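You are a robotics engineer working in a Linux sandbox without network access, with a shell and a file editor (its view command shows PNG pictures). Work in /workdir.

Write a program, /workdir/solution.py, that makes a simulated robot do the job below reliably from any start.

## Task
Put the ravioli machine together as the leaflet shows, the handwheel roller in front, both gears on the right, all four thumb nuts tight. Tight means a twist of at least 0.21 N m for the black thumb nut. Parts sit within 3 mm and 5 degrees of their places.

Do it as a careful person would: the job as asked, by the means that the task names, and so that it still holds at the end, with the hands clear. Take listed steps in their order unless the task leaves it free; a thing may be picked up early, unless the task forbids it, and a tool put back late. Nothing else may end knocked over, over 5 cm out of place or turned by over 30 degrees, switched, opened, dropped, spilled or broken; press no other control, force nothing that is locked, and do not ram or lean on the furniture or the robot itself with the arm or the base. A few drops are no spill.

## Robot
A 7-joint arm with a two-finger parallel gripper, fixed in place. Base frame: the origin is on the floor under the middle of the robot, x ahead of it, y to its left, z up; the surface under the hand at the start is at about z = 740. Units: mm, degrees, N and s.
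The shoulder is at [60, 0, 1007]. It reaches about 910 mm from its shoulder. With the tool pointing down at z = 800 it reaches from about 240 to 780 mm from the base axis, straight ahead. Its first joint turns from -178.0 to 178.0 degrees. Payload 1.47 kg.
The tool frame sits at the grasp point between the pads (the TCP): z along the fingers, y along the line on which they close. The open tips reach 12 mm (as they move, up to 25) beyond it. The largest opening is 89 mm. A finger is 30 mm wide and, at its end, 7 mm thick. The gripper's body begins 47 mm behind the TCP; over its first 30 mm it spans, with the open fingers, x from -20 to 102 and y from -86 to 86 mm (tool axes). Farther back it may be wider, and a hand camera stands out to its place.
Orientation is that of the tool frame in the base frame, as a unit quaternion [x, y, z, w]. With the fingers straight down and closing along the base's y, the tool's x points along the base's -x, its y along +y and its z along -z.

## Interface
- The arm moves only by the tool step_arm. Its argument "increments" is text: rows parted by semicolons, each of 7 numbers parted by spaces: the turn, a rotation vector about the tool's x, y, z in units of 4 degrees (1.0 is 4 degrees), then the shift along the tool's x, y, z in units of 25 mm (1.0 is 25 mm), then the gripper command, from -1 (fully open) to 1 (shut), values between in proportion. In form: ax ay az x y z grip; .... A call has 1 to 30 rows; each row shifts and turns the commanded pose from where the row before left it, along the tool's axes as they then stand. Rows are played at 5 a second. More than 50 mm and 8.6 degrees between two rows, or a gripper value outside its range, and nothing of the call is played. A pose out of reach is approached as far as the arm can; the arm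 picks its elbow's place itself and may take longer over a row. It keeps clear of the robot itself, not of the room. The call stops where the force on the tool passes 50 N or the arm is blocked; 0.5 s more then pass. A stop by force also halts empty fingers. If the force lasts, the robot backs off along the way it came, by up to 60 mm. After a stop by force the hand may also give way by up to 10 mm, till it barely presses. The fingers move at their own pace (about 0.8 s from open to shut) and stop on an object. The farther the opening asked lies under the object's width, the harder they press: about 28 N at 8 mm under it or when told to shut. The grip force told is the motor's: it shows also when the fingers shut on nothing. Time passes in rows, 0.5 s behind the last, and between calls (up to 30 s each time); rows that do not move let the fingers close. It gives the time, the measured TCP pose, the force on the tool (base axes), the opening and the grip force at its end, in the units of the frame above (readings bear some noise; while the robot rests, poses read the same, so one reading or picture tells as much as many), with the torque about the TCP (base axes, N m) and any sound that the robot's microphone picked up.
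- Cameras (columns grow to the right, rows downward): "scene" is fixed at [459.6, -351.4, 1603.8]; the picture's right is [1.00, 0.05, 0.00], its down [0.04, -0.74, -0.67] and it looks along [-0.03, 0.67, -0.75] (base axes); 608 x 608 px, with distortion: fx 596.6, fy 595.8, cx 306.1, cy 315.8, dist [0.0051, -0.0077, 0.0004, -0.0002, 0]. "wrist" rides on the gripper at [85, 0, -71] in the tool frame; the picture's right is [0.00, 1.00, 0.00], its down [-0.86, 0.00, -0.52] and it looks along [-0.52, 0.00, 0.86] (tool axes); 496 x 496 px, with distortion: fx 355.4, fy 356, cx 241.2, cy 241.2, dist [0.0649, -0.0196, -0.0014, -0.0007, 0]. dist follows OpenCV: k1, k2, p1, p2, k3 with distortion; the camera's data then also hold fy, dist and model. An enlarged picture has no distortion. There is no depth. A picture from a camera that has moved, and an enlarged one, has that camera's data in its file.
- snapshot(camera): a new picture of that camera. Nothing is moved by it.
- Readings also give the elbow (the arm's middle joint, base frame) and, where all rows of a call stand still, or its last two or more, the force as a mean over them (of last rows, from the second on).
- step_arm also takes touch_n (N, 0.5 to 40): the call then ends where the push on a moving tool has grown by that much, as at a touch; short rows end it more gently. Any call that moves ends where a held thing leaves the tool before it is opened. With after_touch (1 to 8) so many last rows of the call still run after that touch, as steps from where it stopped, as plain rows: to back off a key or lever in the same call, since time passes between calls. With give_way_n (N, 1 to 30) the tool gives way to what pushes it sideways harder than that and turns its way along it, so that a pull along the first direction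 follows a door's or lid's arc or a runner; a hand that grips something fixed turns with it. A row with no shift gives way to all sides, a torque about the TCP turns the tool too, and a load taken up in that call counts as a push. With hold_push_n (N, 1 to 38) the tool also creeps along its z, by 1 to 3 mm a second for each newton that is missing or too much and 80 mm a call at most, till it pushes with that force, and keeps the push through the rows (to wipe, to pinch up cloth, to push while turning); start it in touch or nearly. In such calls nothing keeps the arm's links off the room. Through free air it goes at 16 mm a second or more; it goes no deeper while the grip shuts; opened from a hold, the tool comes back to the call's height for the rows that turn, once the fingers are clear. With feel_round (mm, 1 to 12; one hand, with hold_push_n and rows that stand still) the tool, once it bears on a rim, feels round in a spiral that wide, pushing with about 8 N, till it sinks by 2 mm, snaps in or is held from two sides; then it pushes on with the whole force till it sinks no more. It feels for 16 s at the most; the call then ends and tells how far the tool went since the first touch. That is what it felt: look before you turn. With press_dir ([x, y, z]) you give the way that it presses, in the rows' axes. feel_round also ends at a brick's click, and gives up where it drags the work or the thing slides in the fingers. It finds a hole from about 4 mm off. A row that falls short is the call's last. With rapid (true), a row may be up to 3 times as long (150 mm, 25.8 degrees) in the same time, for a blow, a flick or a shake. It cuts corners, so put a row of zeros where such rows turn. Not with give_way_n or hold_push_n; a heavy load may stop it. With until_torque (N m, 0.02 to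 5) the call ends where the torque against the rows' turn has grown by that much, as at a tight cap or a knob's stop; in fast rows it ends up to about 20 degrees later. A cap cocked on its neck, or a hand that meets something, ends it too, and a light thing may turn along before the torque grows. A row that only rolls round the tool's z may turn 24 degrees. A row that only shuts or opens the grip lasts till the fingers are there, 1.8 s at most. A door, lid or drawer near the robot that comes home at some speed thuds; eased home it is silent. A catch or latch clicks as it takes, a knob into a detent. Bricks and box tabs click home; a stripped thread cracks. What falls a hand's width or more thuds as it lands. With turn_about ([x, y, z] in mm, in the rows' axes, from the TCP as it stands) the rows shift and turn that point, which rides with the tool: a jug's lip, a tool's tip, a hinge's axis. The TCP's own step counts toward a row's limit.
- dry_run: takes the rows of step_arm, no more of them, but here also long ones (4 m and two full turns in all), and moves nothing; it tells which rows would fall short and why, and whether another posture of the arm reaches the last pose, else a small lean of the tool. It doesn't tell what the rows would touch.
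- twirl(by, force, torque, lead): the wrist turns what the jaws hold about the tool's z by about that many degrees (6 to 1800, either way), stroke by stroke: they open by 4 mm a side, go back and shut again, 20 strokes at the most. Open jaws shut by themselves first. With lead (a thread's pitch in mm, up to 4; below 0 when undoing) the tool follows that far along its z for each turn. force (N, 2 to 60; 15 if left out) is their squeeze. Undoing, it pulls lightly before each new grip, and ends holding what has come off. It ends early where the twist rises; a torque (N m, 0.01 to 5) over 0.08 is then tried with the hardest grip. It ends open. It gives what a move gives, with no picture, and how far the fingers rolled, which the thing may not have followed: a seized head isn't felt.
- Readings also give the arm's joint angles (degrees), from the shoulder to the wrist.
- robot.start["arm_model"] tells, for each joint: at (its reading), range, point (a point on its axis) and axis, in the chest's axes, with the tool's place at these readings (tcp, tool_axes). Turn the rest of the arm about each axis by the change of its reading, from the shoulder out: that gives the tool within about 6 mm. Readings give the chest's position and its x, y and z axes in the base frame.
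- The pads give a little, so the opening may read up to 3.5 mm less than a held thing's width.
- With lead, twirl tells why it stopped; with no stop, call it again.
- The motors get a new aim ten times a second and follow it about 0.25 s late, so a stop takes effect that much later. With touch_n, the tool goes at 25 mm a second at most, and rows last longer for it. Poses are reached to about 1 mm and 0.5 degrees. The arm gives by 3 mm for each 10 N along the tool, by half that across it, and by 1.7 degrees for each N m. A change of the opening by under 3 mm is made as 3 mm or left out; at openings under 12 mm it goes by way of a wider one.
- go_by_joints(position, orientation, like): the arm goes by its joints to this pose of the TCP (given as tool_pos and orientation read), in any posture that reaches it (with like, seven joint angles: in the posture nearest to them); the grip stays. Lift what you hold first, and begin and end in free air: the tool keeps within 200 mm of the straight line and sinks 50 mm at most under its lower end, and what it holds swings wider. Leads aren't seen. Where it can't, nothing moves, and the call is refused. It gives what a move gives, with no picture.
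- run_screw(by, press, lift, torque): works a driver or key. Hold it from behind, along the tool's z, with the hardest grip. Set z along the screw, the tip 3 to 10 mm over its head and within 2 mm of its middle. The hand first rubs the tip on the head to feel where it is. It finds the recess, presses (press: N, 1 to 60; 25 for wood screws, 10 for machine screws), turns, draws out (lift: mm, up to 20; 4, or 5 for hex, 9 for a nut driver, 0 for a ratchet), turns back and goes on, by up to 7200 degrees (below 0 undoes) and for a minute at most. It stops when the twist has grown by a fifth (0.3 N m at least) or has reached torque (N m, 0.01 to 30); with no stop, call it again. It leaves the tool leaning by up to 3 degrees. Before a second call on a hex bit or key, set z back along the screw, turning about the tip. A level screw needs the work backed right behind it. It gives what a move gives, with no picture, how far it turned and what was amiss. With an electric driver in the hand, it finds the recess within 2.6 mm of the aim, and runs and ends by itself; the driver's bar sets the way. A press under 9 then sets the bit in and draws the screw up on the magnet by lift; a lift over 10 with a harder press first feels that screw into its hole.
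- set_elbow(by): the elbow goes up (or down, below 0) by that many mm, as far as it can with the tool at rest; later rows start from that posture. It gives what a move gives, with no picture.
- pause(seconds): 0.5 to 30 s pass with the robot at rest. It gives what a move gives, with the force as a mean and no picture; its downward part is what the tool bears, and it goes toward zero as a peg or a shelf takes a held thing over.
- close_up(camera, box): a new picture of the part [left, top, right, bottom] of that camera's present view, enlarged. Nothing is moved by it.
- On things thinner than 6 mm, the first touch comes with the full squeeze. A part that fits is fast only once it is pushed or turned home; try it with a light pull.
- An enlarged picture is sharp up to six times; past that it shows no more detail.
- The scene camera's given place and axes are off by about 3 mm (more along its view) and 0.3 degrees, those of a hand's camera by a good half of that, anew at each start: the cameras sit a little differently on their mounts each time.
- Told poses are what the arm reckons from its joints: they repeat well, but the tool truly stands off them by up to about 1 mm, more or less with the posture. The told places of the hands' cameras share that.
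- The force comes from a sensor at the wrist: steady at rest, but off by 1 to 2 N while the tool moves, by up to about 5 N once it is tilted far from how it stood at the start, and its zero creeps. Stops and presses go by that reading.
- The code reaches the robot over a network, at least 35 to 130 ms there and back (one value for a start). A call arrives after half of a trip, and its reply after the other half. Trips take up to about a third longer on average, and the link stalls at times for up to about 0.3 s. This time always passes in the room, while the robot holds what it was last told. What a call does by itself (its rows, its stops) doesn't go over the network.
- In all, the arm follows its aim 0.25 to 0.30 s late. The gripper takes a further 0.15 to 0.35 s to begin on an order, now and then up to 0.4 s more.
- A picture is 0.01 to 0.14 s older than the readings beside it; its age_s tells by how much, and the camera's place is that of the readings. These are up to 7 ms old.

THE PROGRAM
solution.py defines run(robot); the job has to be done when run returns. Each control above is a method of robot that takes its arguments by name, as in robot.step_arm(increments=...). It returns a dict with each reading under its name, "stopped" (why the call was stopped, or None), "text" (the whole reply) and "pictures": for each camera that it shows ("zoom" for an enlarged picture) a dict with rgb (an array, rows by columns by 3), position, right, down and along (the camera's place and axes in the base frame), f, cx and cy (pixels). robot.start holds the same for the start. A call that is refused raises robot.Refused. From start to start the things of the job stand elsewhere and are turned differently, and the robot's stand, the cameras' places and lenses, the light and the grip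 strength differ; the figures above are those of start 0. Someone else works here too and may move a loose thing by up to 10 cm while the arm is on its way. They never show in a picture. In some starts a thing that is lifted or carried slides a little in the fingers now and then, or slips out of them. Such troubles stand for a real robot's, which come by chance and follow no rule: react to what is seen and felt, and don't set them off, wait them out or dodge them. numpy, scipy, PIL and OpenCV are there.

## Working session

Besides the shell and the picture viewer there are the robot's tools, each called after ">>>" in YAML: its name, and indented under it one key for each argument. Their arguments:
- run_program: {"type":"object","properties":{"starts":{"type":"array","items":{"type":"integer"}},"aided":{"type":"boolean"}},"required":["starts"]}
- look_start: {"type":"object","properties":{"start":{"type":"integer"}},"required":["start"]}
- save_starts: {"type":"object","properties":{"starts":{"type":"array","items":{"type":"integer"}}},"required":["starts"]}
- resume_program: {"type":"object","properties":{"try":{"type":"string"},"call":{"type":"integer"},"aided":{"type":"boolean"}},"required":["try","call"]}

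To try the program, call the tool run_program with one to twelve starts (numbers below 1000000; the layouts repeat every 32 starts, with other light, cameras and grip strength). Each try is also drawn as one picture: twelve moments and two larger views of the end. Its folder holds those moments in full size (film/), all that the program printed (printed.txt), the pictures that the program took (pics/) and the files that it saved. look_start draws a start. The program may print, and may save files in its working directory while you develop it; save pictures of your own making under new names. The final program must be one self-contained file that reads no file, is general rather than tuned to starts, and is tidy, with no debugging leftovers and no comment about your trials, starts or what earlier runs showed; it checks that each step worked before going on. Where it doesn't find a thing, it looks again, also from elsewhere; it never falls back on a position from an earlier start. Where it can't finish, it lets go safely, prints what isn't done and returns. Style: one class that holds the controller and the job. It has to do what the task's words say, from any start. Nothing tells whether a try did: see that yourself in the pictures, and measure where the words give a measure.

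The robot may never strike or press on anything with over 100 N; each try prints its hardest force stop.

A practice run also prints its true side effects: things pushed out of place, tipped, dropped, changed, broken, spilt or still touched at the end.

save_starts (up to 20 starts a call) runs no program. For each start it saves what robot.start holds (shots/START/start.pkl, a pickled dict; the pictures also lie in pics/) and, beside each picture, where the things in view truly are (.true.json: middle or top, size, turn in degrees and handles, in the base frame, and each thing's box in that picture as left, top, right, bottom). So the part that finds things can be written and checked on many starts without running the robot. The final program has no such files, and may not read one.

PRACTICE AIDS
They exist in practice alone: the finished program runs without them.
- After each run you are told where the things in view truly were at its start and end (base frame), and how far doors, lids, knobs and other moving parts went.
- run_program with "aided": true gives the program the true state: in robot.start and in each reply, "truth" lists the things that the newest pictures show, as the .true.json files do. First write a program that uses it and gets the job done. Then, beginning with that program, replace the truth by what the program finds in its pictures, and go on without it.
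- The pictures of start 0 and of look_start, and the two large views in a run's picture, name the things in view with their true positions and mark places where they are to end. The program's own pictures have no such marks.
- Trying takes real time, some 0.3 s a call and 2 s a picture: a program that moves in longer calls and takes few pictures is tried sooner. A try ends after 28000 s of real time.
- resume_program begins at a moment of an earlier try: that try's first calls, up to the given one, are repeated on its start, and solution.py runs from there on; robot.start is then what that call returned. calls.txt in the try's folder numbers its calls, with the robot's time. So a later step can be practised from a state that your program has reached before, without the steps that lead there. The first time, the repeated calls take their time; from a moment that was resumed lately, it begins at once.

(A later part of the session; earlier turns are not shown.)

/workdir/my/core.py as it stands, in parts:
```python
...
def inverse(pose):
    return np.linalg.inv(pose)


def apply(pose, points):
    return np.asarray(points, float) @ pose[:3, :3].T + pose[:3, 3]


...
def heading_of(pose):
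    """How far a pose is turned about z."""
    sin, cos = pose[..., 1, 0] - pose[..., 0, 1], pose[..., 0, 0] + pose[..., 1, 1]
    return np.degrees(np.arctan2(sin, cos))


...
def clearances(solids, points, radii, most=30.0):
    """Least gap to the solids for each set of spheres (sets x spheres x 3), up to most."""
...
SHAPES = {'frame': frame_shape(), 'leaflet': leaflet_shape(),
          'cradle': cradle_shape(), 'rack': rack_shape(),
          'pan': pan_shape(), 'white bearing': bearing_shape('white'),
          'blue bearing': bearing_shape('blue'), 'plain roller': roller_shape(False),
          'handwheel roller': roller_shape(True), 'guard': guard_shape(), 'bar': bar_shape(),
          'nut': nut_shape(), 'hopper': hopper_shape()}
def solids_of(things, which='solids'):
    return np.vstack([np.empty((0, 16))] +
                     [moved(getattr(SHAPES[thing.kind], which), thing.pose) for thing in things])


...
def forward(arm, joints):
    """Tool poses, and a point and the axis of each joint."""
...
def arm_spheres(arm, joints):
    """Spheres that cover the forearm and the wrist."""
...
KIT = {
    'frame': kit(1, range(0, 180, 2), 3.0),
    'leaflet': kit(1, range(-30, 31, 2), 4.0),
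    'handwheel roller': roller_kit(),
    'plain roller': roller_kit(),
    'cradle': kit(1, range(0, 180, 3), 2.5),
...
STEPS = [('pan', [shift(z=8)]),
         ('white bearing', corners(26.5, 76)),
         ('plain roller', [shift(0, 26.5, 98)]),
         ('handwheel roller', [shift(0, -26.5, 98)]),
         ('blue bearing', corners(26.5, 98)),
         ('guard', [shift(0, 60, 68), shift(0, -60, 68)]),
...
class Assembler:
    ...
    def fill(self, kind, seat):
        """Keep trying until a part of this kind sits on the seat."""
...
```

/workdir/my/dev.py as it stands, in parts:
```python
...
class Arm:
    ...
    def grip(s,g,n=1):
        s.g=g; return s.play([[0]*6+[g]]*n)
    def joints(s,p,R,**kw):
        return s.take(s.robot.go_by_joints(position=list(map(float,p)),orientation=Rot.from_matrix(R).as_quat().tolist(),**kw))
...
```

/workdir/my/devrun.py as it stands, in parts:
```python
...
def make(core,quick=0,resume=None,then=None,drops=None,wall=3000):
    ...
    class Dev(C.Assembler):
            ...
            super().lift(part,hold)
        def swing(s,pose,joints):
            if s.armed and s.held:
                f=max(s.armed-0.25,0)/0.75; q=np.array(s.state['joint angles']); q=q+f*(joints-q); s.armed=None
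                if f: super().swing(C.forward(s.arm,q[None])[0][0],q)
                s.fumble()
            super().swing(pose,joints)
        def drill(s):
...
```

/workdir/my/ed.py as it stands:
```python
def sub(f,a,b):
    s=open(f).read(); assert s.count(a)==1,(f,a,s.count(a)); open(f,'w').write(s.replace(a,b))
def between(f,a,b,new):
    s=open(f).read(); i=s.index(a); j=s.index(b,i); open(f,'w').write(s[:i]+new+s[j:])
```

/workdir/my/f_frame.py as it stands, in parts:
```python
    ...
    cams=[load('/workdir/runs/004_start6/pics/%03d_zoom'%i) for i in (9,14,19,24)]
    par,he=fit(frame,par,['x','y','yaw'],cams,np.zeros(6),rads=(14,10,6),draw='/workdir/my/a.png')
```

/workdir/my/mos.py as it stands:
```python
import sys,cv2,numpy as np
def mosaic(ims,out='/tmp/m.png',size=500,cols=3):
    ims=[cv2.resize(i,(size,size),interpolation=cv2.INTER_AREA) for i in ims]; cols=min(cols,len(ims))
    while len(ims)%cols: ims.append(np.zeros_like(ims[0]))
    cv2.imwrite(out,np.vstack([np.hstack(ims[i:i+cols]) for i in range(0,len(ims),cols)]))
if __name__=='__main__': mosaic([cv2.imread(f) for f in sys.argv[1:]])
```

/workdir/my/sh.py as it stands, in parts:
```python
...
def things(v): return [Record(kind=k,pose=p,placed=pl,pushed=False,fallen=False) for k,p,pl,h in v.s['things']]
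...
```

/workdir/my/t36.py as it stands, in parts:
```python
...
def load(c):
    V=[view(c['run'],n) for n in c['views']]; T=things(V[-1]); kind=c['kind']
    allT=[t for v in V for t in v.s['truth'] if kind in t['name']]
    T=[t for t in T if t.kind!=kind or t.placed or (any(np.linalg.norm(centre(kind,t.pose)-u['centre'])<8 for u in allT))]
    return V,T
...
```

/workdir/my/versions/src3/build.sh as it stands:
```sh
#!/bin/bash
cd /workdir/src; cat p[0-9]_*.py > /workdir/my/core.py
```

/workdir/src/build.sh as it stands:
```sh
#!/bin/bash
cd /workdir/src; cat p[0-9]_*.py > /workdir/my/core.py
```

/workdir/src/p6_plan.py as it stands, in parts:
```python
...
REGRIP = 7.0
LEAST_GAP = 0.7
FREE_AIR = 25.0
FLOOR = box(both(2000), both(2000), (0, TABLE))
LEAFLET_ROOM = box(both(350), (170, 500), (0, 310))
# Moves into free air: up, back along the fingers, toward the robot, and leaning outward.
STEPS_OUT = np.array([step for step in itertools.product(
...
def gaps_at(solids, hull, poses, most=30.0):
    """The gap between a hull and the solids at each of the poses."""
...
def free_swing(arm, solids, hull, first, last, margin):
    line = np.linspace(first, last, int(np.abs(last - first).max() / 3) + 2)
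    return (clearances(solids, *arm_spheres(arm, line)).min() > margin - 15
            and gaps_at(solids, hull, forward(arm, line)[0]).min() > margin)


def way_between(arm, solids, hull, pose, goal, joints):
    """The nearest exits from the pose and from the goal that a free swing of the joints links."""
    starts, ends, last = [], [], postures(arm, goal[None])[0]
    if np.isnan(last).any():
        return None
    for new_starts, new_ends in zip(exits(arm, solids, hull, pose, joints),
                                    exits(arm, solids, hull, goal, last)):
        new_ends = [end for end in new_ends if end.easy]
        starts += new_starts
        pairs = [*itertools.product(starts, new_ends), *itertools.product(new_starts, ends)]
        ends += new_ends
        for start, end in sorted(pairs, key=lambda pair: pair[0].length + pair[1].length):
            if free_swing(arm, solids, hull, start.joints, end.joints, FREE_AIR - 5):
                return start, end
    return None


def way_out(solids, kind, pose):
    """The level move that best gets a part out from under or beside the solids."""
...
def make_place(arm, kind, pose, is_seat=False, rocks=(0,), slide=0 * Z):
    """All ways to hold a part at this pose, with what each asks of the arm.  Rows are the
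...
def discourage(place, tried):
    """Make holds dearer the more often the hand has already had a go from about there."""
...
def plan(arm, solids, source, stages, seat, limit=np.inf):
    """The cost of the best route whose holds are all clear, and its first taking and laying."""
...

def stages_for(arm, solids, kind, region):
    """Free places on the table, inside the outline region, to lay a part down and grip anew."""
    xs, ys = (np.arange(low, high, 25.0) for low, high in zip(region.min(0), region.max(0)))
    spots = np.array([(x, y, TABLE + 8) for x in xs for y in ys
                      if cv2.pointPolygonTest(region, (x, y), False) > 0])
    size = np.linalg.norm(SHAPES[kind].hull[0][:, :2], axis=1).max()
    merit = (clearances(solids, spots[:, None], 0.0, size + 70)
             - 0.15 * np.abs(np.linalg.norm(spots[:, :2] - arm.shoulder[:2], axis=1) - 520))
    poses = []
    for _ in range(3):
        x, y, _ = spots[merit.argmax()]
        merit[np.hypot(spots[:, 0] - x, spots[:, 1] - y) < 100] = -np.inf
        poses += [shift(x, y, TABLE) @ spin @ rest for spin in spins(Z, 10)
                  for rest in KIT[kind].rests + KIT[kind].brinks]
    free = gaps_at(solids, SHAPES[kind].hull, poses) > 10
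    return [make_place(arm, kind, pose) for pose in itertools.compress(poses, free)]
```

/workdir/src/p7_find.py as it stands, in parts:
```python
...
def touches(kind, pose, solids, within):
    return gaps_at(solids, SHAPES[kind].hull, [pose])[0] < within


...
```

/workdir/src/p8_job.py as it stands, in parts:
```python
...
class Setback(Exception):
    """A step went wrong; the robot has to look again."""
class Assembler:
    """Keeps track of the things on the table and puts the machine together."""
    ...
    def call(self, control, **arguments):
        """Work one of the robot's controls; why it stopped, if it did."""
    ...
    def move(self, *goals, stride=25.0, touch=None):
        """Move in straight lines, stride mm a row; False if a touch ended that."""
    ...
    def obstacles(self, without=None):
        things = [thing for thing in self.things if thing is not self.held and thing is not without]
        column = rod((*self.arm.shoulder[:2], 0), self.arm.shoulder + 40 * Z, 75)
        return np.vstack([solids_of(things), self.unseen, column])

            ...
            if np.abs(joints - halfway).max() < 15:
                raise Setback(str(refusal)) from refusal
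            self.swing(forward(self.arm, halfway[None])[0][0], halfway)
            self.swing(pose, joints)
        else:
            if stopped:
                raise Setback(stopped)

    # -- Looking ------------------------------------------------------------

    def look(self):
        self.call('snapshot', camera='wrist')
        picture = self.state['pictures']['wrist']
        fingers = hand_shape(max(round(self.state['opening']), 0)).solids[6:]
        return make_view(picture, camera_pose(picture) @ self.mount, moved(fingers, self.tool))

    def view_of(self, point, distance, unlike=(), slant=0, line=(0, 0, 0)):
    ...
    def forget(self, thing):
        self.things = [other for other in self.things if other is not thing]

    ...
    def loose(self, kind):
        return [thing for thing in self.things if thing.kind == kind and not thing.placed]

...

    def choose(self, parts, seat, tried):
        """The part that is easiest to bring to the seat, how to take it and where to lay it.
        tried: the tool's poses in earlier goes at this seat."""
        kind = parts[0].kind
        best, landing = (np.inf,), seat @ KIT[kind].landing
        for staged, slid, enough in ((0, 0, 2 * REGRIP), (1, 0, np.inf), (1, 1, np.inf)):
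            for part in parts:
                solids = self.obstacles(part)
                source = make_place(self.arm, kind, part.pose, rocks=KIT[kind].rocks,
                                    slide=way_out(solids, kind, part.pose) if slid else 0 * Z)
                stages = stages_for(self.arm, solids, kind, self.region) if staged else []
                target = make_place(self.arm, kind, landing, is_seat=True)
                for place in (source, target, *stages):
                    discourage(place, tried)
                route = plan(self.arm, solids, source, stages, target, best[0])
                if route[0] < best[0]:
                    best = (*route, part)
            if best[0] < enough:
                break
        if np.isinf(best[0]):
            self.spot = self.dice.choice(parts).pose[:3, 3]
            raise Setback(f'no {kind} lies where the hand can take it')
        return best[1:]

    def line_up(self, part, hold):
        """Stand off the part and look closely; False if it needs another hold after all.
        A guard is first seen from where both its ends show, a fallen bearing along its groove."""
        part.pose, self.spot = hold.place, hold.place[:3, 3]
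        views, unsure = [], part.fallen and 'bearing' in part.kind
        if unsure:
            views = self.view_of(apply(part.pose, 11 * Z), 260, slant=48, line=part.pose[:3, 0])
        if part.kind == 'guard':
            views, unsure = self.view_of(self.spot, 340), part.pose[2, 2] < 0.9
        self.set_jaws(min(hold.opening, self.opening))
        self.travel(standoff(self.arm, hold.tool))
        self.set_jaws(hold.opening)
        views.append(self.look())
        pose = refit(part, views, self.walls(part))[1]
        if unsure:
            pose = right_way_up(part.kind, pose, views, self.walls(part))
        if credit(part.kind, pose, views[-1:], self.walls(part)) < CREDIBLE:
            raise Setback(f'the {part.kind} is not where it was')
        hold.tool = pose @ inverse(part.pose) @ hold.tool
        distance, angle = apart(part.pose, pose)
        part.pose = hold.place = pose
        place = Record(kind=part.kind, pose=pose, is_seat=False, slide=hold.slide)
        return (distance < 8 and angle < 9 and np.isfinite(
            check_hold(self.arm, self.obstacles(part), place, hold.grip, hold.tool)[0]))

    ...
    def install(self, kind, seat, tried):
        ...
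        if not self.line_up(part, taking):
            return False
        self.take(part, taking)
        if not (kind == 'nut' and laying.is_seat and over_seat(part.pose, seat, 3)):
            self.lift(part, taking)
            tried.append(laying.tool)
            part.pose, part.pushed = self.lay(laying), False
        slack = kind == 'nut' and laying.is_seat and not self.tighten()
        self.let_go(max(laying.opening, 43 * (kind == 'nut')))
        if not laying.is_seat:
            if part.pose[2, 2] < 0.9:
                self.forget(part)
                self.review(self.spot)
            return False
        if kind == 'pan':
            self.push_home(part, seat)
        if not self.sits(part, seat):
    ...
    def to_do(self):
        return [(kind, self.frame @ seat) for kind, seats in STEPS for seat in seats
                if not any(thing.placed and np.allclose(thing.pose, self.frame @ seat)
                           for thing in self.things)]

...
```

```bash
cd /workdir/src; cp -r ../src ../my/versions/src4; cat ../my/ed.py; PYTHONPATH=/workdir/my python - <<'E'
from ed import *
between('p6_plan.py','def free_swing(','def way_between(','''def free_swing(arm, solids, hull, first, last, margin):
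    """The joints need not keep in step, so a long swing wants more room half way."""
    change = np.abs(last - first)
    line = np.linspace(first, last, int(change.max() / 3) + 2)
    room = margin + min(0.6 * change[:6].max(), 50) * np.sin(np.linspace(0, np.pi, len(line)))
    most = room.max() + 1
    return ((clearances(solids, *arm_spheres(arm, line), most) > room - 15).all()
            and (gaps_at(solids, hull, forward(arm, line)[0], most) > room).all())


''')
E
grep -n "def free_swing" -A14 p6_plan.py; cat ../my/mock1.py | head -120
```

```text
def sub(f,a,b):
    s=open(f).read(); assert s.count(a)==1,(f,a,s.count(a)); open(f,'w').write(s.replace(a,b))
def between(f,a,b,new):
    s=open(f).read(); i=s.index(a); j=s.index(b,i); open(f,'w').write(s[:i]+new+s[j:])
84:def free_swing(arm, solids, hull, first, last, margin):
85-    """The joints need not keep in step, so a long swing wants more room half way."""
86-    change = np.abs(last - first)
87-    line = np.linspace(first, last, int(change.max() / 3) + 2)
88-    room = margin + min(0.6 * change[:6].max(), 50) * np.sin(np.linspace(0, np.pi, len(line)))
89-    most = room.max() + 1
90-    return ((clearances(solids, *arm_spheres(arm, line), most) > room - 15).all()
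91-            and (gaps_at(solids, hull, forward(arm, line)[0], most) > room).all())
92-
93-
94-def way_between(arm, solids, hull, pose, goal, joints):
95-    """The nearest exits from the pose and from the goal that a free swing of the joints links."""
96-    starts, ends, last = [], [], postures(arm, goal[None])[0]
97-    if np.isnan(last).any():
98-        return None
import os,sys; sys.path.insert(0,'/workdir/my')
import core, devrun, t10
from core import *
import pickle
n=int(sys.argv[1]); os.makedirs(f'/tmp/mock/{n}',exist_ok=True); os.chdir(f'/tmp/mock/{n}')
start=pickle.load(open(f'/workdir/shots/{n}/start.pkl','rb')); T,F=t10.layout(n); T[0].placed=True
arm=make_arm(start); cam=inverse(tool_pose(start))@camera_pose(start['pictures']['wrist'])
class R:
    class Refused(Exception): pass
    def __init__(s): s.start=start; s.P=tool_pose(start); s.q=start['joint angles']; s.w=88; s.t=0; s.want=0
    def rep(s,**k):
        return {'tool_pos':s.P[:3,3].tolist(),'orientation':Rotation.from_matrix(s.P[:3,:3]).as_quat().tolist(),'joint angles':list(s.q),'time_s':s.t,'stopped':None,'text':'','opening':s.w,'wrist_force':[0,0,0],**k}
    def go_by_joints(s,position,orientation,like):
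        s.P=tool_pose({'tool_pos':position,'orientation':orientation}); s.t+=1.2+np.abs(np.array(like)-s.q).max()/55; s.q=like; return s.rep()
    def step_arm(s,increments,touch_n=None,**k):
        rows=[np.array(r.split(),float) for r in increments.split(';')]; assert len(rows)<=30
        for r in rows:
            assert np.linalg.norm(r[3:6])<=2 and np.linalg.norm(r[:3])*4<=8.6 and abs(r[6])<=1
            s.P=s.P@shift(*r[3:6]*25)@turn(r[:3]*4,1); s.t+=max(0.2,np.linalg.norm(r[3:6]) if touch_n else 0)
        s.w=max(44.4*(1-r[6]),s.want); s.t+=0.5
        q=postures(arm,s.P[None])[0]; assert not np.isnan(q).any(); s.q=q
        return s.rep()
    def snapshot(s,camera):
        c=s.P@cam; p=dict(start['pictures']['wrist'],position=c[:3,3],right=c[:3,0],down=c[:3,1],along=c[:3,2])
        return s.rep(pictures={'wrist':p,'scene':start['pictures']['scene']})
    def twirl(s,**k): s.w=43; return s.rep(text='rose to the torque',**{'fingers rolled':1})
core.best_fit=lambda kind,starts,*a,**k:(0.5,starts[0])
core.refit=lambda thing,*a:(0.5,thing.pose); core.credit=lambda *a:0.5
core.fit=lambda form,pose,*a,**k:pose
core.calibrate=lambda p,v:(F,np.eye(4))
core.search=lambda *a:[(1,F)]
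core.find=lambda kind,count,*a:[t for t in T if t.kind==kind and not any(t is o for o in a[2])]
run=devrun.make(core); r=R(); take=run.Dev.take; fa=run.Dev.let_go
def tk(s,part,hold): r.want=hold.grip.width; take(s,part,hold)
for t in T: t.pushed=t.fallen=False
def lg(s,*a): fa(s,*a); r.want=0
run.Dev.take=tk; run.Dev.let_go=lg; run.Dev.note=lambda *a:None
run(r)
```

```bash
cd /workdir/src; PYTHONPATH=/workdir/my python - <<'E'
from ed import *
f='p6_plan.py'
between(f,'def free_swing(','def way_between(','''def free_swing(arm, solids, hull, first, last, leg, margin):
    """The joints need not keep in step, so a swing wants more room half way: the more, the
    farther they turn at a time (leg)."""
    change = np.abs(last - first)
    line = np.linspace(first, last, int(change.max() / 3) + 2)
    room = margin + 0.6 * min(change[:6].max(), leg, 80) * np.sin(np.linspace(0, np.pi, len(line)))
    most = room.max() + 1
    return ((clearances(solids, *arm_spheres(arm, line), most) > room - 15).all()
            and (gaps_at(solids, hull, forward(arm, line)[0], most) > room).all())


''')
sub(f,'def way_between(arm, solids, hull, pose, goal, joints):','def way_between(arm, solids, hull, pose, goal, joints, leg):')
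sub(f,'start.joints, end.joints, FREE_AIR - 5)','start.joints, end.joints, leg, FREE_AIR - 5)')
sub(f,"FREE_AIR = 25.0\n","FREE_AIR = 25.0\n# How far the joints turn at a time: all the way, or in short legs where there is little room.\nLEGS = (360, 360, 20, 20)\n")
f='p8_job.py'
between(f,'        for _ in range(3):\n            way = way_between','    # -- Looking','''        for leg in LEGS:
            way = way_between(*room, self.tool, goal, self.state['joint angles'], leg)
            if not way:
                continue
            start, end = way
            if start.length:
                self.move(start.pose)
            if free_swing(*room, self.state['joint angles'], end.joints, leg, FREE_AIR / 2):
                self.swing(end.pose, end.joints, leg)
                return not end.length
        raise Setback('there is no free way for the hand')

    def swing(self, pose, joints, leg):
        """Go by the joints; in two halves, if it is too far for one leg or the robot refuses."""
        change = joints - self.state['joint angles']
        if np.abs(change[:6]).max() <= leg:
            try:
                stopped = self.call(
                    'go_by_joints', position=pose[:3, 3].tolist(), like=joints.tolist(),
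                    orientation=Rotation.from_matrix(pose[:3, :3]).as_quat().tolist())
                if stopped:
                    raise Setback(stopped)
                return
            except self.robot.Refused as refusal:
                if np.abs(change).max() < 30:
                    raise Setback(str(refusal)) from refusal
        halfway = joints - change / 2
        self.swing(forward(self.arm, halfway[None])[0][0], halfway, leg)
        self.swing(pose, joints, leg)

''')
between(f,'    def choose(self','    def line_up(','''    def handiest(self, parts, seat, tried):
        """The part that is easiest to bring to the seat: how to take it, where to lay it, and
        the part itself.  tried: the tool's poses in earlier goes at this seat."""
        kind = parts[0].kind
        best, landing = (np.inf,), seat @ KIT[kind].landing
        for staged, slid, enough in ((0, 0, 2 * REGRIP), (1, 0, np.inf), (1, 1, np.inf)):
            for part in parts:
                solids = self.obstacles(part)
                source = make_place(self.arm, kind, part.pose, rocks=KIT[kind].rocks,
                                    slide=way_out(solids, kind, part.pose) if slid else 0 * Z)
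                stages = stages_for(self.arm, solids, kind, self.region) if staged else []
                target = make_place(self.arm, kind, landing, is_seat=True)
                for place in (source, target, *stages):
                    discourage(place, tried)
                route = plan(self.arm, solids, source, stages, target, best[0])
                if route[0] < best[0]:
                    best = (*route, part)
            if best[0] < enough:
                break
        return best[1:]

    def aside(self, part):
        """The same for a part that is only to be laid somewhere else."""
        solids, source, best = self.obstacles(part), make_place(self.arm, part.kind, part.pose), ()
        cheapest = np.inf
        for stage in stages_for(self.arm, self.obstacles(), part.kind, self.region, 1):
            cost, *holds = plan(self.arm, solids, source, [], stage, cheapest)
            if cost < cheapest:
                cheapest, best = cost, (*holds, part)
        return best

    def choose(self, parts, seat, tried):
        """What to move next: one of the parts, or else a neighbour that keeps the hand off them."""
        choice = self.handiest(parts, seat, tried)
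        for other in [other for kind, _ in STEPS for other in self.loose(kind)
                      if kind not in ('guard', parts[0].kind)]:
            if not choice and touches(other.kind, other.pose, solids_of(parts), 45):
                self.forget(other)
                in_the_way = self.handiest(parts, seat, tried)
                self.things.append(other)
                choice = in_the_way and self.aside(other)
        if not choice:
            self.spot = self.dice.choice(parts).pose[:3, 3]
            raise Setback(f'no {parts[0].kind} lies where the hand can take it')
        return choice

''')
sub(f,"43 * (kind == 'nut')","43 * (part.kind == 'nut')")
f='p6_plan.py'
sub(f,'''def stages_for(arm, solids, kind, region):
    """Free places on the table, inside the outline region, to lay a part down and grip anew."""''','''def stages_for(arm, solids, kind, region, ways=None):
    """Free places on the table, inside the outline region, to lay a part down and grip anew.
    ways: how many of the ways in which it can lie are wanted."""''')
sub(f,"for rest in KIT[kind].rests + KIT[kind].brinks]","for rest in (KIT[kind].rests + KIT[kind].brinks)[:ways]]")
sub('p7_find.py',"return gaps_at(solids, SHAPES[kind].hull, [pose])[0] < within","return gaps_at(solids, SHAPES[kind].hull, [pose], within)[0] < within")
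f='/workdir/my/devrun.py'
sub(f,"def swing(s,pose,joints):","def swing(s,pose,joints,leg):\n            if leg<100 and np.abs(joints-s.state['joint angles'])[:6].max()>40: print('SHORT LEGS')")
sub(f,"q[None])[0][0],q)","q[None])[0][0],q,leg)")
sub(f,"super().swing(pose,joints)","super().swing(pose,joints,leg)")
E
sh build.sh; cd ../my; cat > t62.py <<'E'
from sh import *
d=C.Assembler.__new__(C.Assembler); vars(d).update(pickle.load(open('/workdir/runs/038_start19/state_145.pkl','rb')))
print(apply(inverse(d.frame),np.c_[d.region,np.zeros(len(d.region))])[:,:2].T)
for kind,seat in d.to_do():
    for i in range(5):
        t=time.process_time(); a,b,p=d.choose(d.loose(kind),seat,[])
        print(kind,'|',p.kind,apply(inverse(d.frame),p.pose[:3,3]),'->',apply(inverse(d.frame),b.place[:3,3]),'%.0f'%heading_of(inverse(d.frame)@b.place),a.grip.width,'%.1f'%a.grip.cost,b.is_seat,'%.0fs'%(time.process_time()-t))
        p.pose=b.place
        if b.is_seat: p.pose=seat; p.placed=True; break
E
python t62.py; nproc
```

```text
[[ 317.9   35.4 -338.8 -440.7 -139.9    0.9  349.2]
 [ 123.1  210.9  126.2 -116.2 -189.7 -188.2 -154.5]]
plain roller | handwheel roller [-324.2   47.8   36. ] -> [-202.8  -71.    26. ] -27 52 0.0 False 18s
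plain roller | plain roller [-338.8  126.2   36. ] -> [ 0.  26.5 98. ] 0 52 0.8 True 1s
handwheel roller | handwheel roller [-202.8  -71.    26. ] -> [  0.  -26.5  98. ] 0 52 0.0 True 0s
blue bearing | blue bearing [-440.7 -116.2    0. ] -> [-85.   26.5  98. ] 0 25 1.0 True 3s
blue bearing | blue bearing [-297.  -136.9    0. ] -> [-85.  -26.5  98. ] 0 25 1.0 True 2s
blue bearing | blue bearing [   0.9 -188.2    0. ] -> [85.  26.5 98. ] 0 25 1.0 True 1s
blue bearing | blue bearing [-49.9 128.8   0. ] -> [-238.  -141.7    0. ] 9 38 3.7 False 16s
blue bearing | blue bearing [-238.  -141.7    0. ] -> [ 85.  -26.5  98. ] 0 25 1.0 True 1s
guard | guard [319.6 -10.6   6. ] -> [ 0. 60. 68.] 0 4 0.5 True 6s
guard | guard [320.5  28.7   6. ] -> [  0. -60.  68.] 180 4 1.3 True 3s
bar | bar [ 159.9 -152.5    0. ] -> [-85.   0. 120.] 0 24 0.0 True 0s
bar | bar [ 215.9 -130.7   -0. ] -> [ 85.   0. 120.] 180 24 0.0 True 0s
nut | nut [-139.9 -189.7    0. ] -> [-85.  60. 140.] 180 27 0.0 True 1s
nut | nut [ -62.2 -159.9    0. ] -> [-85. -60. 140.] 180 27 0.0 True 0s
nut | nut [  85.4 -162.2    0. ] -> [ 85.  60. 140.] 135 27 0.0 True 0s
nut | nut [  37.  -135.6   -0. ] -> [ 85. -60. 140.] 135 27 0.0 True 0s
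hopper | hopper [317.9 123.1   0. ] -> [  0.   0. 132.] 180 3 2.7 True 0s
2
```

```bash
cd /workdir/src; PYTHONPATH=/workdir/my python - <<'E'
from ed import *
f='p8_job.py'
between(f,'    def aside(self','    def choose(','''    def aside(self, part):
        """The same for a part that is only to be laid somewhere else, with room around it."""
        solids, source = self.obstacles(part), make_place(self.arm, part.kind, part.pose)
        stages = stages_for(self.arm, self.obstacles(), part.kind, self.region, 1)
        stages.sort(key=lambda stage: -gaps_at(solids, SHAPES[part.kind].hull, [stage.pose], 60)[0])
        for limit, stage in itertools.product((REGRIP, np.inf), stages):
            _, taking, laying = plan(self.arm, solids, source, [], stage, limit)
            if taking:
                return taking, laying, part
        return ()

''')
E
sh build.sh; cd ../my; python t62.py | head -5 & cat > /workdir/solution.py <<'E'
import sys; sys.path.insert(0,'/workdir/my')
import core, devrun
def then(d):
    for kind,seat in d.to_do()[:2]: d.fill(kind,seat)
run = devrun.make(core, resume='/workdir/runs/038_start19/state_145.pkl', then=then)
E
sed -n 143,147p /workdir/runs/038_start19/calls.txt; wait
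```

```text
143 350.4 s step_arm
144 352.6 s step_arm
145 352.6 s snapshot
146 372.5 s snapshot
147 374.2 s go_by_joints
[[ 317.9   35.4 -338.8 -440.7 -139.9    0.9  349.2]
 [ 123.1  210.9  126.2 -116.2 -189.7 -188.2 -154.5]]
plain roller | handwheel roller [-324.2   47.8   36. ] -> [-202.8  -71.    26. ] 153 52 0.0 False 20s
plain roller | plain roller [-338.8  126.2   36. ] -> [ 0.  26.5 98. ] 0 52 0.8 True 2s
handwheel roller | handwheel roller [-202.8  -71.    26. ] -> [  0.  -26.5  98. ] 0 52 0.0 True 1s
```

>>> resume_program:
  try: "038_start19"
  call: 145
  aided: true

```text
start 19: the program ran to its end; ended at 486 s after 50 calls; force stops 0; side effects: none; picture: runs/041_start19/film.png
truly, at the start (base frame, mm): white lower bearing middle [378.0, 523.0, 751.0], turned -146.0 degrees; blue upper bearing middle [102.0, 654.0, 751.0], turned -152.0 degrees; white lower bearing middle [225.0, 453.0, 751.0], turned -165.0 degrees; blue upper bearing middle [551.0, 551.0, 751.0], turned 66.0 degrees; white lower bearing middle [269.0, 530.0, 751.0], turned -158.0 degrees; blue upper bearing middle [363.0, 290.0, 751.0], turned 80.0 degrees; white lower bearing middle [166.0, 607.0, 751.0], turned -158.0 degrees; blue upper bearing middle [188.0, 538.0, 751.0], turned 132.0 degrees; handwheel roller middle [294.0, 691.0, 776.0], turned -34.0 degrees; plain roller middle [351.0, 749.0, 776.0], turned -34.0 degrees; catch pan middle [632.0, 67.0, 750.0], turned -63.0 degrees; yellow finger guard middle [713.0, 189.0, 771.0], turned -45.0 degrees; clamp bar middle [500.0, 203.0, 754.0], turned -56.0 degrees; yellow finger guard middle [741.0, 218.0, 771.0], turned -45.0 degrees; clamp bar middle [555.0, 179.0, 754.0], turned -44.0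 degrees; filling hopper middle [806.0, 285.0, 772.0], turned 143.0 degrees
truly, at the end (base frame, mm): white lower bearing middle [574.0, 383.0, 827.0], turned -45.0 degrees; blue upper bearing middle [96.0, 563.0, 751.0], turned -144.0 degrees; white lower bearing middle [453.0, 503.0, 827.0], turned 135.0 degrees; blue upper bearing middle [551.0, 551.0, 751.0], turned 66.0 degrees; white lower bearing middle [416.0, 466.0, 827.0], turned 135.0 degrees; blue upper bearing middle [363.0, 290.0, 751.0], turned 80.0 degrees; white lower bearing middle [537.0, 346.0, 827.0], turned 135.0 degrees; blue upper bearing middle [188.0, 538.0, 751.0], turned 132.0 degrees; handwheel roller middle [471.0, 410.0, 838.0], turned -45.0 degrees; plain roller middle [518.0, 439.0, 838.0], turned -45.0 degrees; catch pan middle [494.0, 426.0, 758.0], turned -45.0 degrees; yellow finger guard middle [713.0, 189.0, 771.0], turned -45.0 degrees; clamp bar middle [500.0, 203.0, 754.0], turned -56.0 degrees; yellow finger guard middle [741.0, 218.0, 771.0], turned -45.0 degrees; clamp bar middle [555.0, 179.0, 754.0], turned -44.0 degrees; filling hopper middle [806.0, 285.0, 772.0], turned 143.0 degrees
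```

```bash
cd /workdir/my; ./lg 041 19 145 | cut -c1-170
```

```text
   #146 375s step_ [ 83.8 -26.3 252.8] F[0.1 0.0 0.1] w30.4 
   #147 379s go_by [-319.5   22.8  186.7] F[-0.2 -0.2 -0.1] w30.4 
   #148 382s step_t [-319.0   23.0  131.1] F[ 0.0 -0.3  0.0] w30.4 
   #149 383s step_ [-319.0   23.0  131.2] F[ 0.1 -0.3  0.1] w62.3 
line_up moved [ 0.3 -0.7 -0.0] [15.0  0.0  0.1] credit 0.38 TRUE-ours [-1.5 -0.4  0.0] tilt 2
   #151 388s step_t [-323.5   44.7   43.8] F[ 0.0 -0.2  0.0] w62.3 
   #152 390s step_ [-323.6   44.8   44.1] F[0.0 0.0 0.1] w51.6 
   #153 393s step_t [-323.1   44.7   89.2] F[ 0.0  0.0 -4.4] w51.6 
   #154 394s step_ [-323.5   44.5  114.1] F[ 0.8  0.2 -4.2] w51.6 
   #155 398s go_by [-202.9  -71.4  146.0] F[ 0.2  0.5 -4.1] w51.6 
   #156 402s step_t [-203.7  -72.6   50.1] F[ 0.4  0.1 -4.2] w51.6 
in hand moved [-0.0 -0.0 -0.5] [-0.0  0.1 -0.0] credit 0.31 TRUE-ours [ 1.8 -0.0 -2.5] tilt 20
   #158 405s step_t [-203.7  -71.3   35.9] F[ 0.1 -0.4 -2.0] w51.6 TOUCH 
   #159 406s step_ [-203.7  -71.3   36.0] F[ 0.2 -0.2  0.1] w62.1 
   #160 408s step_ [-208.6  -81.6  125.5] F[ 0.4 -0.2 -0.2] w62.1 
== #160 plain roller -> [ 0.0 26.5 98.0]  from [-338.8  126.2   36.0] w52 c0.8 tilt30 | seat drop 0.0 tilt0 (2s cpu)
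   #161 412s go_by [-328.4   75.6  126.1] F[ 0.1 -0.7  0.1] w62.1 
line_up moved [-0.3 -0.8 -0.0] [30.0  0.0  0.1] credit 0.48 TRUE-ours [-0.5  0.1  0.0] tilt 2
   #163 417s step_t [-337.8  118.8   47.3] F[ 0.0 -0.5 -0.1] w62.1 
   #164 418s step_ [-337.7  118.7   47.2] F[-0.1 -0.5 -0.2] w51.6 
   #165 421s step_t [-337.8  119.5   92.7] F[ 0.2 -0.7 -4.0] w51.6 
   #166 423s step_ [-338.1  119.4  187.1] F[ 0.3 -0.7 -4.1] w51.6 
   #167 425s go_by [  0.1  26.7 251.3] F[ 0.5  0.2 -3.8] w51.6 
   #168 429s step_t [ -0.3  26.5 155.6] F[ 0.7  0.2 -3.8] w51.6 
in hand moved [0.0 0.1 0.0] [0.0 0.1 0.0] credit 0.19 TRUE-ours [-0.5 -0.1 -0.5] tilt 33
frame error [-0.5  0.3  0.2] [ 0.0 -0.0  0.0]
   #170 434s step_t [ -1.2  26.1 110.9] F[-0.4 -0.7 -2.0] w51.6 
   #171 435s step_ [ -1.3  26.5 109.9] F[0.3 0.1 0.0] w58.0 
   #172 437s step_ [ -0.7  25.9 200.5] F[ 0.1  0.1 -0.3] w58.0 
frame error [-0.5  0.2  0.2] [ 0.0 -0.0  0.0]
SEEN1 plain roller off [-0.1 -0.0 -1.8] [ 0.0 -0.3  0.1] credit 0.42 TRUE-ours [-2.1 -0.0  0.0] tilt 28
== #173 handwheel roller -> [  0.0 -26.5  98.0]  from [-202.8  -71.0   26.0] w52 c0.0 tilt8 | seat drop 0.0 tilt60 (1s cpu)
   #174 440s step_ [ -0.3  26.5 255.8] F[ 0.5 -0.1  0.0] w58.0 
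   #175 442s go_by [-209.2  -82.4  179.2] F[ 0.3 -0.3 -0.3] w58.0 
   #176 445s step_t [-208.1  -82.3  123.5] F[ 0.7 -0.2 -0.1] w58.0 
   #177 446s step_ [-208.1  -82.3  123.5] F[0.7 0.0 0.0] w62.1 
line_up moved [0.2 2.0 0.3] [ 0.0 -0.1  0.5] credit 0.35 TRUE-ours [ 0.9 -0.5  0.0] tilt 26
   #179 451s step_t [-204.4  -72.8   34.5] F[0.2 0.0 0.0] w62.1 
   #180 453s step_ [-203.8  -73.4   34.7] F[ 0.2 -0.7 -0.1] w51.6 
   #181 456s step_t [-203.9  -73.3   79.4] F[ 0.4 -0.1 -4.5] w51.6 
   #182 458s step_ [-203.9  -72.8  134.9] F[ 0.3  0.0 -4.1] w51.6 
REFUSED go_by_joints [ 46.0 -10.3   0.0 135.8  10.7  -5.6  79.9] from [ 67.2  21.0  -0.2 106.7  -7.9  47.5 -36.5]
   #183 460s go_by [-127.2  -23.7  243.8] F[ 0.4 -0.5 -5.0] w51.6 
   #184 462s go_by [  0.8 -33.9 370.0] F[-0.3 -1.5 -5.0] w51.6 
   #185 472s step_t [ -0.9 -34.4 150.0] F[-0.3 -1.4 -4.7] w51.6 
in hand moved [-0.0 -0.0  0.3] [-0.0  0.0 -0.0] credit 0.46 TRUE-ours [-1.4  0.8  0.4] tilt 42
frame error [-0.0 -1.3 -0.1] [ 0.0 -0.0  0.0]
   #187 477s step_t [ -0.2 -34.4 101.9] F[ 0.0 -1.3 -3.5] w51.6 
   #188 478s step_ [  0.0 -34.1 100.9] F[-0.1 -1.4 -0.9] w58.0 
   #189 480s step_ [   0.6 -112.9  146.3] F[-0.2 -1.7 -1.0] w58.0 
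frame error [-0.1 -0.4  0.1] [ 0.0 -0.0  0.0]
SEEN1 handwheel roller off [ 0.0  0.0 -0.2] [-0.0 -0.2 -0.5] credit 0.29 TRUE-ours [-1.2 -0.8  0.0] tilt 45
   #191 482s step_ [   0.3 -112.6  201.4] F[ 0.1 -1.6 -1.3] w58.0 
   #192 485s go_by [ -8.3 -35.3 425.2] F[ 0.0 -0.8 -0.8] w58.0 
   #193 486s step_ [ -7.9 -35.4 424.8] F[ 0.1 -0.7 -0.4] w87.9 
Not done: blue bearing, blue bearing, blue bearing, blue bearing, guard, guard, bar, bar, nut, nut, nut, nut, hopper.
END robot 486s wall 168s
```

View /workdir/runs/041_start19/film.png

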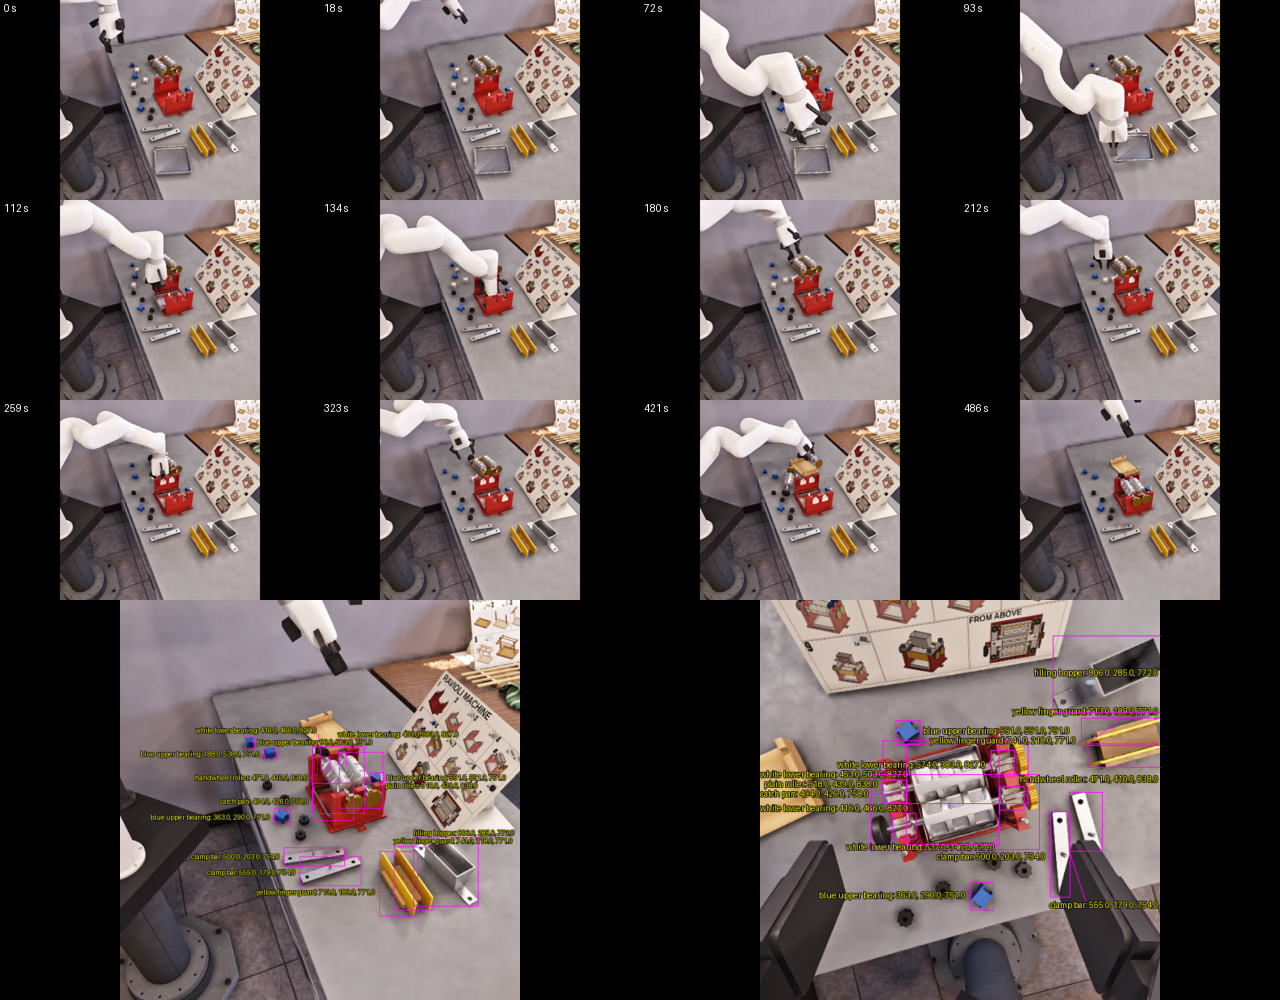

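```bash
cd /workdir/runs; cat 037_start20/printed.txt; cd ../my; cat > un.py <<'E'
"""un.py RUN from to : mosaic of an unaided try's pictures, labelled with call numbers"""
from sh import *
import json
run=sys.argv[1]; a,b=map(int,sys.argv[2:4])
calls=[l.split() for l in open(f'/workdir/runs/{run}/calls.txt')]
sn=[(int(c[0]),c[1]) for c in calls if c[3]=='snapshot']
pics=sorted(glob.glob(f'/workdir/runs/{run}/pics/*.png'))[2:]
print(len(sn),len(pics)); ims=[]
for (n,t),p in zip(sn,pics):
    if a<=n<=b:
        im=cv2.imread(p); im=cv2.resize(im,(330,330),interpolation=cv2.INTER_AREA); cv2.putText(im,f'{n} {t}s p{p.split("/")[-1][:3]}',(4,18),0,0.6,(0,255,255),2); ims.append(im)
k=5
while len(ims)%k: ims.append(np.zeros_like(ims[0]))
cv2.imwrite('/workdir/my/a.png',np.vstack([np.hstack(ims[i:i+k]) for i in range(0,len(ims),k)]))
E
grep -c . ../runs/037_start20/calls.txt; grep -E "snapshot|twirl" ../runs/037_start20/calls.txt | awk '{printf "%s%s ",$1,($4=="twirl"?"T":"")}'; python un.py 037_start20 150 235
```

```text
Setback: the blue bearing slipped out of the fingers.
Setback: the blue bearing slipped out of the fingers.
Setback: the blue bearing slipped out of the fingers.
Setback: the blue bearing does not sit right.
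Setback: the fingers cannot get at the blue bearing.
Setback: the blue bearing slipped out of the fingers.
Setback: the nut does not sit right.
The machine is put together.
496
1 3 5 7 9 11 13 15 17 19 21 24 30 49 53 57 63 67 70 76 80 83 90 94 98 105 109 113 120 124 128 136 141 145 148 155 157 160 166 170 174 182 184 186 189 195 197 199 202 208 214 218 220 224 227 234 240 243 246 253 255 257 259 261 264 271 275 279 286 292 298 302 305 308 315 319 322 325 332 336 340 347 352 357 364 368 373 380 382T 383T 384T 385T 388 392 399 402T 403T 404T 405T 406T 407T 408T 411 414 416 419 422T 423T 424T 425T 428 431 438 441T 442T 443T 444T 447 451 458 464 471 473T 474T 475T 476T 479 482 489 493 496 108 108
```

View /workdir/my/a.png

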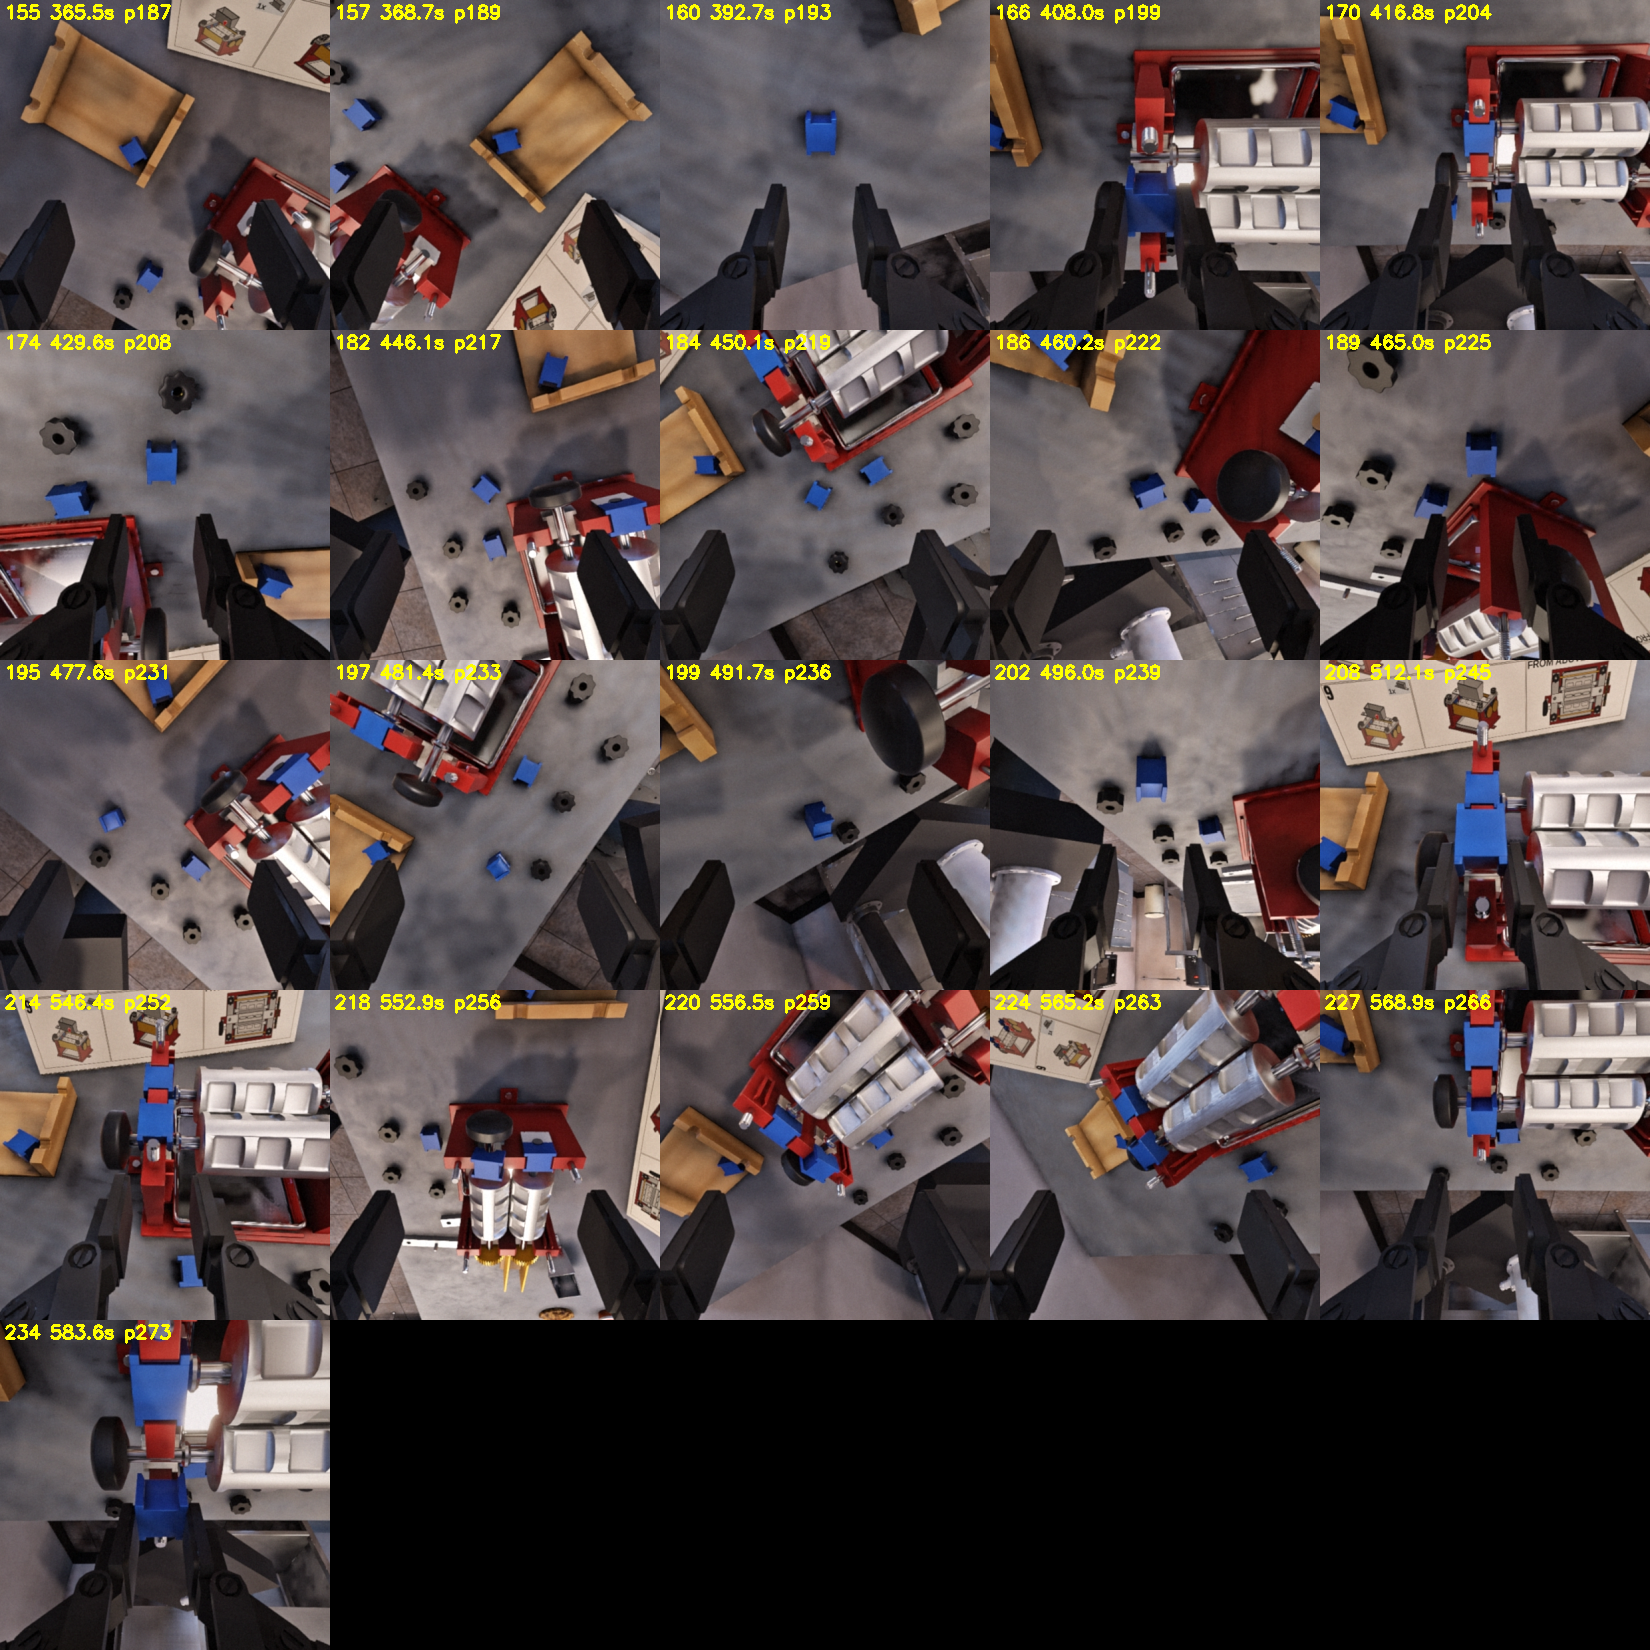

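```bash
cd /workdir/my; python un.py 037_start20 388 431; sed -n '380,428p' ../runs/037_start20/calls.txt | awk '{printf "%s:%s%s ",$1,$2,substr($4,1,2)}'; grep -h -A0 twirl ../runs/036_start141/log.txt | cut -c1-260 | head -8
```

```text
108 108
380:993.3sn 381:996.2st 382:1061.1tw 383:1125.8tw 384:1159.8tw 385:1172.5tw 386:1173.9st 387:1176.1st 388:1176.2sn 389:1178.2st 390:1180.4go 391:1182.3st 392:1182.4sn 393:1187.2st 394:1188.6st 395:1192.0st 396:1193.2st 397:1194.9go 398:1198.0st 399:1198.1sn 400:1200.3st 401:1202.9st 402:1223.2tw 403:1225.4tw 404:1227.5tw 405:1229.7tw 406:1231.8tw 407:1234.0tw 408:1236.2tw 409:1237.6st 410:1239.7st 411:1239.8sn 412:1242.3go 413:1243.7st 414:1243.8sn 415:1248.3go 416:1248.4sn 417:1251.0st 418:1254.2go 419:1254.3sn 420:1259.1st 421:1260.3st 422:1326.5tw 423:1389.1tw 424:1424.9tw 425:1437.2tw 426:1438.5st 427:1440.8st 428:1440.9sn    #475 1308s twirl [-84.8  60.9 165.1] F[0.1 0.1 0.0] w41.2 ['fingers rolled: 1100.0', 'strokes: 7']
   #476 1372s twirl [-84.6  60.8 161.9] F[ 0.1  0.0 -0.2] w41.2 ['fingers rolled: 900.0', 'strokes: 6']
   #477 1398s twirl [-85.4  61.6 161.6] F[0.0 0.1 0.0] w41.2 ['fingers rolled: 144.0', 'strokes: 3', 'stopped: the twist at the wrist rose to the torque asked for']
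   #478 1410s twirl [-85.8  61.8 161.5] F[ 0.2  0.3 -0.3] w41.2 ['fingers rolled: 1.0', 'strokes: 2', 'stopped: the twist at the wrist rose to the torque asked for']
--
   #494 1505s twirl [-85.4 -58.5 165.6] F[-0.1  0.2 -0.1] w41.2 ['fingers rolled: 1060.0', 'strokes: 7']
   #495 1568s twirl [-85.4 -59.0 162.5] F[ 0.1  0.1 -0.1] w41.2 ['fingers rolled: 900.0', 'strokes: 6']
   #496 1611s twirl [-84.8 -59.1 161.6] F[0.0 0.1 0.0] w41.2 ['fingers rolled: 217.0', 'strokes: 5', 'stopped: the twist at the wrist rose to the torque asked for']
```

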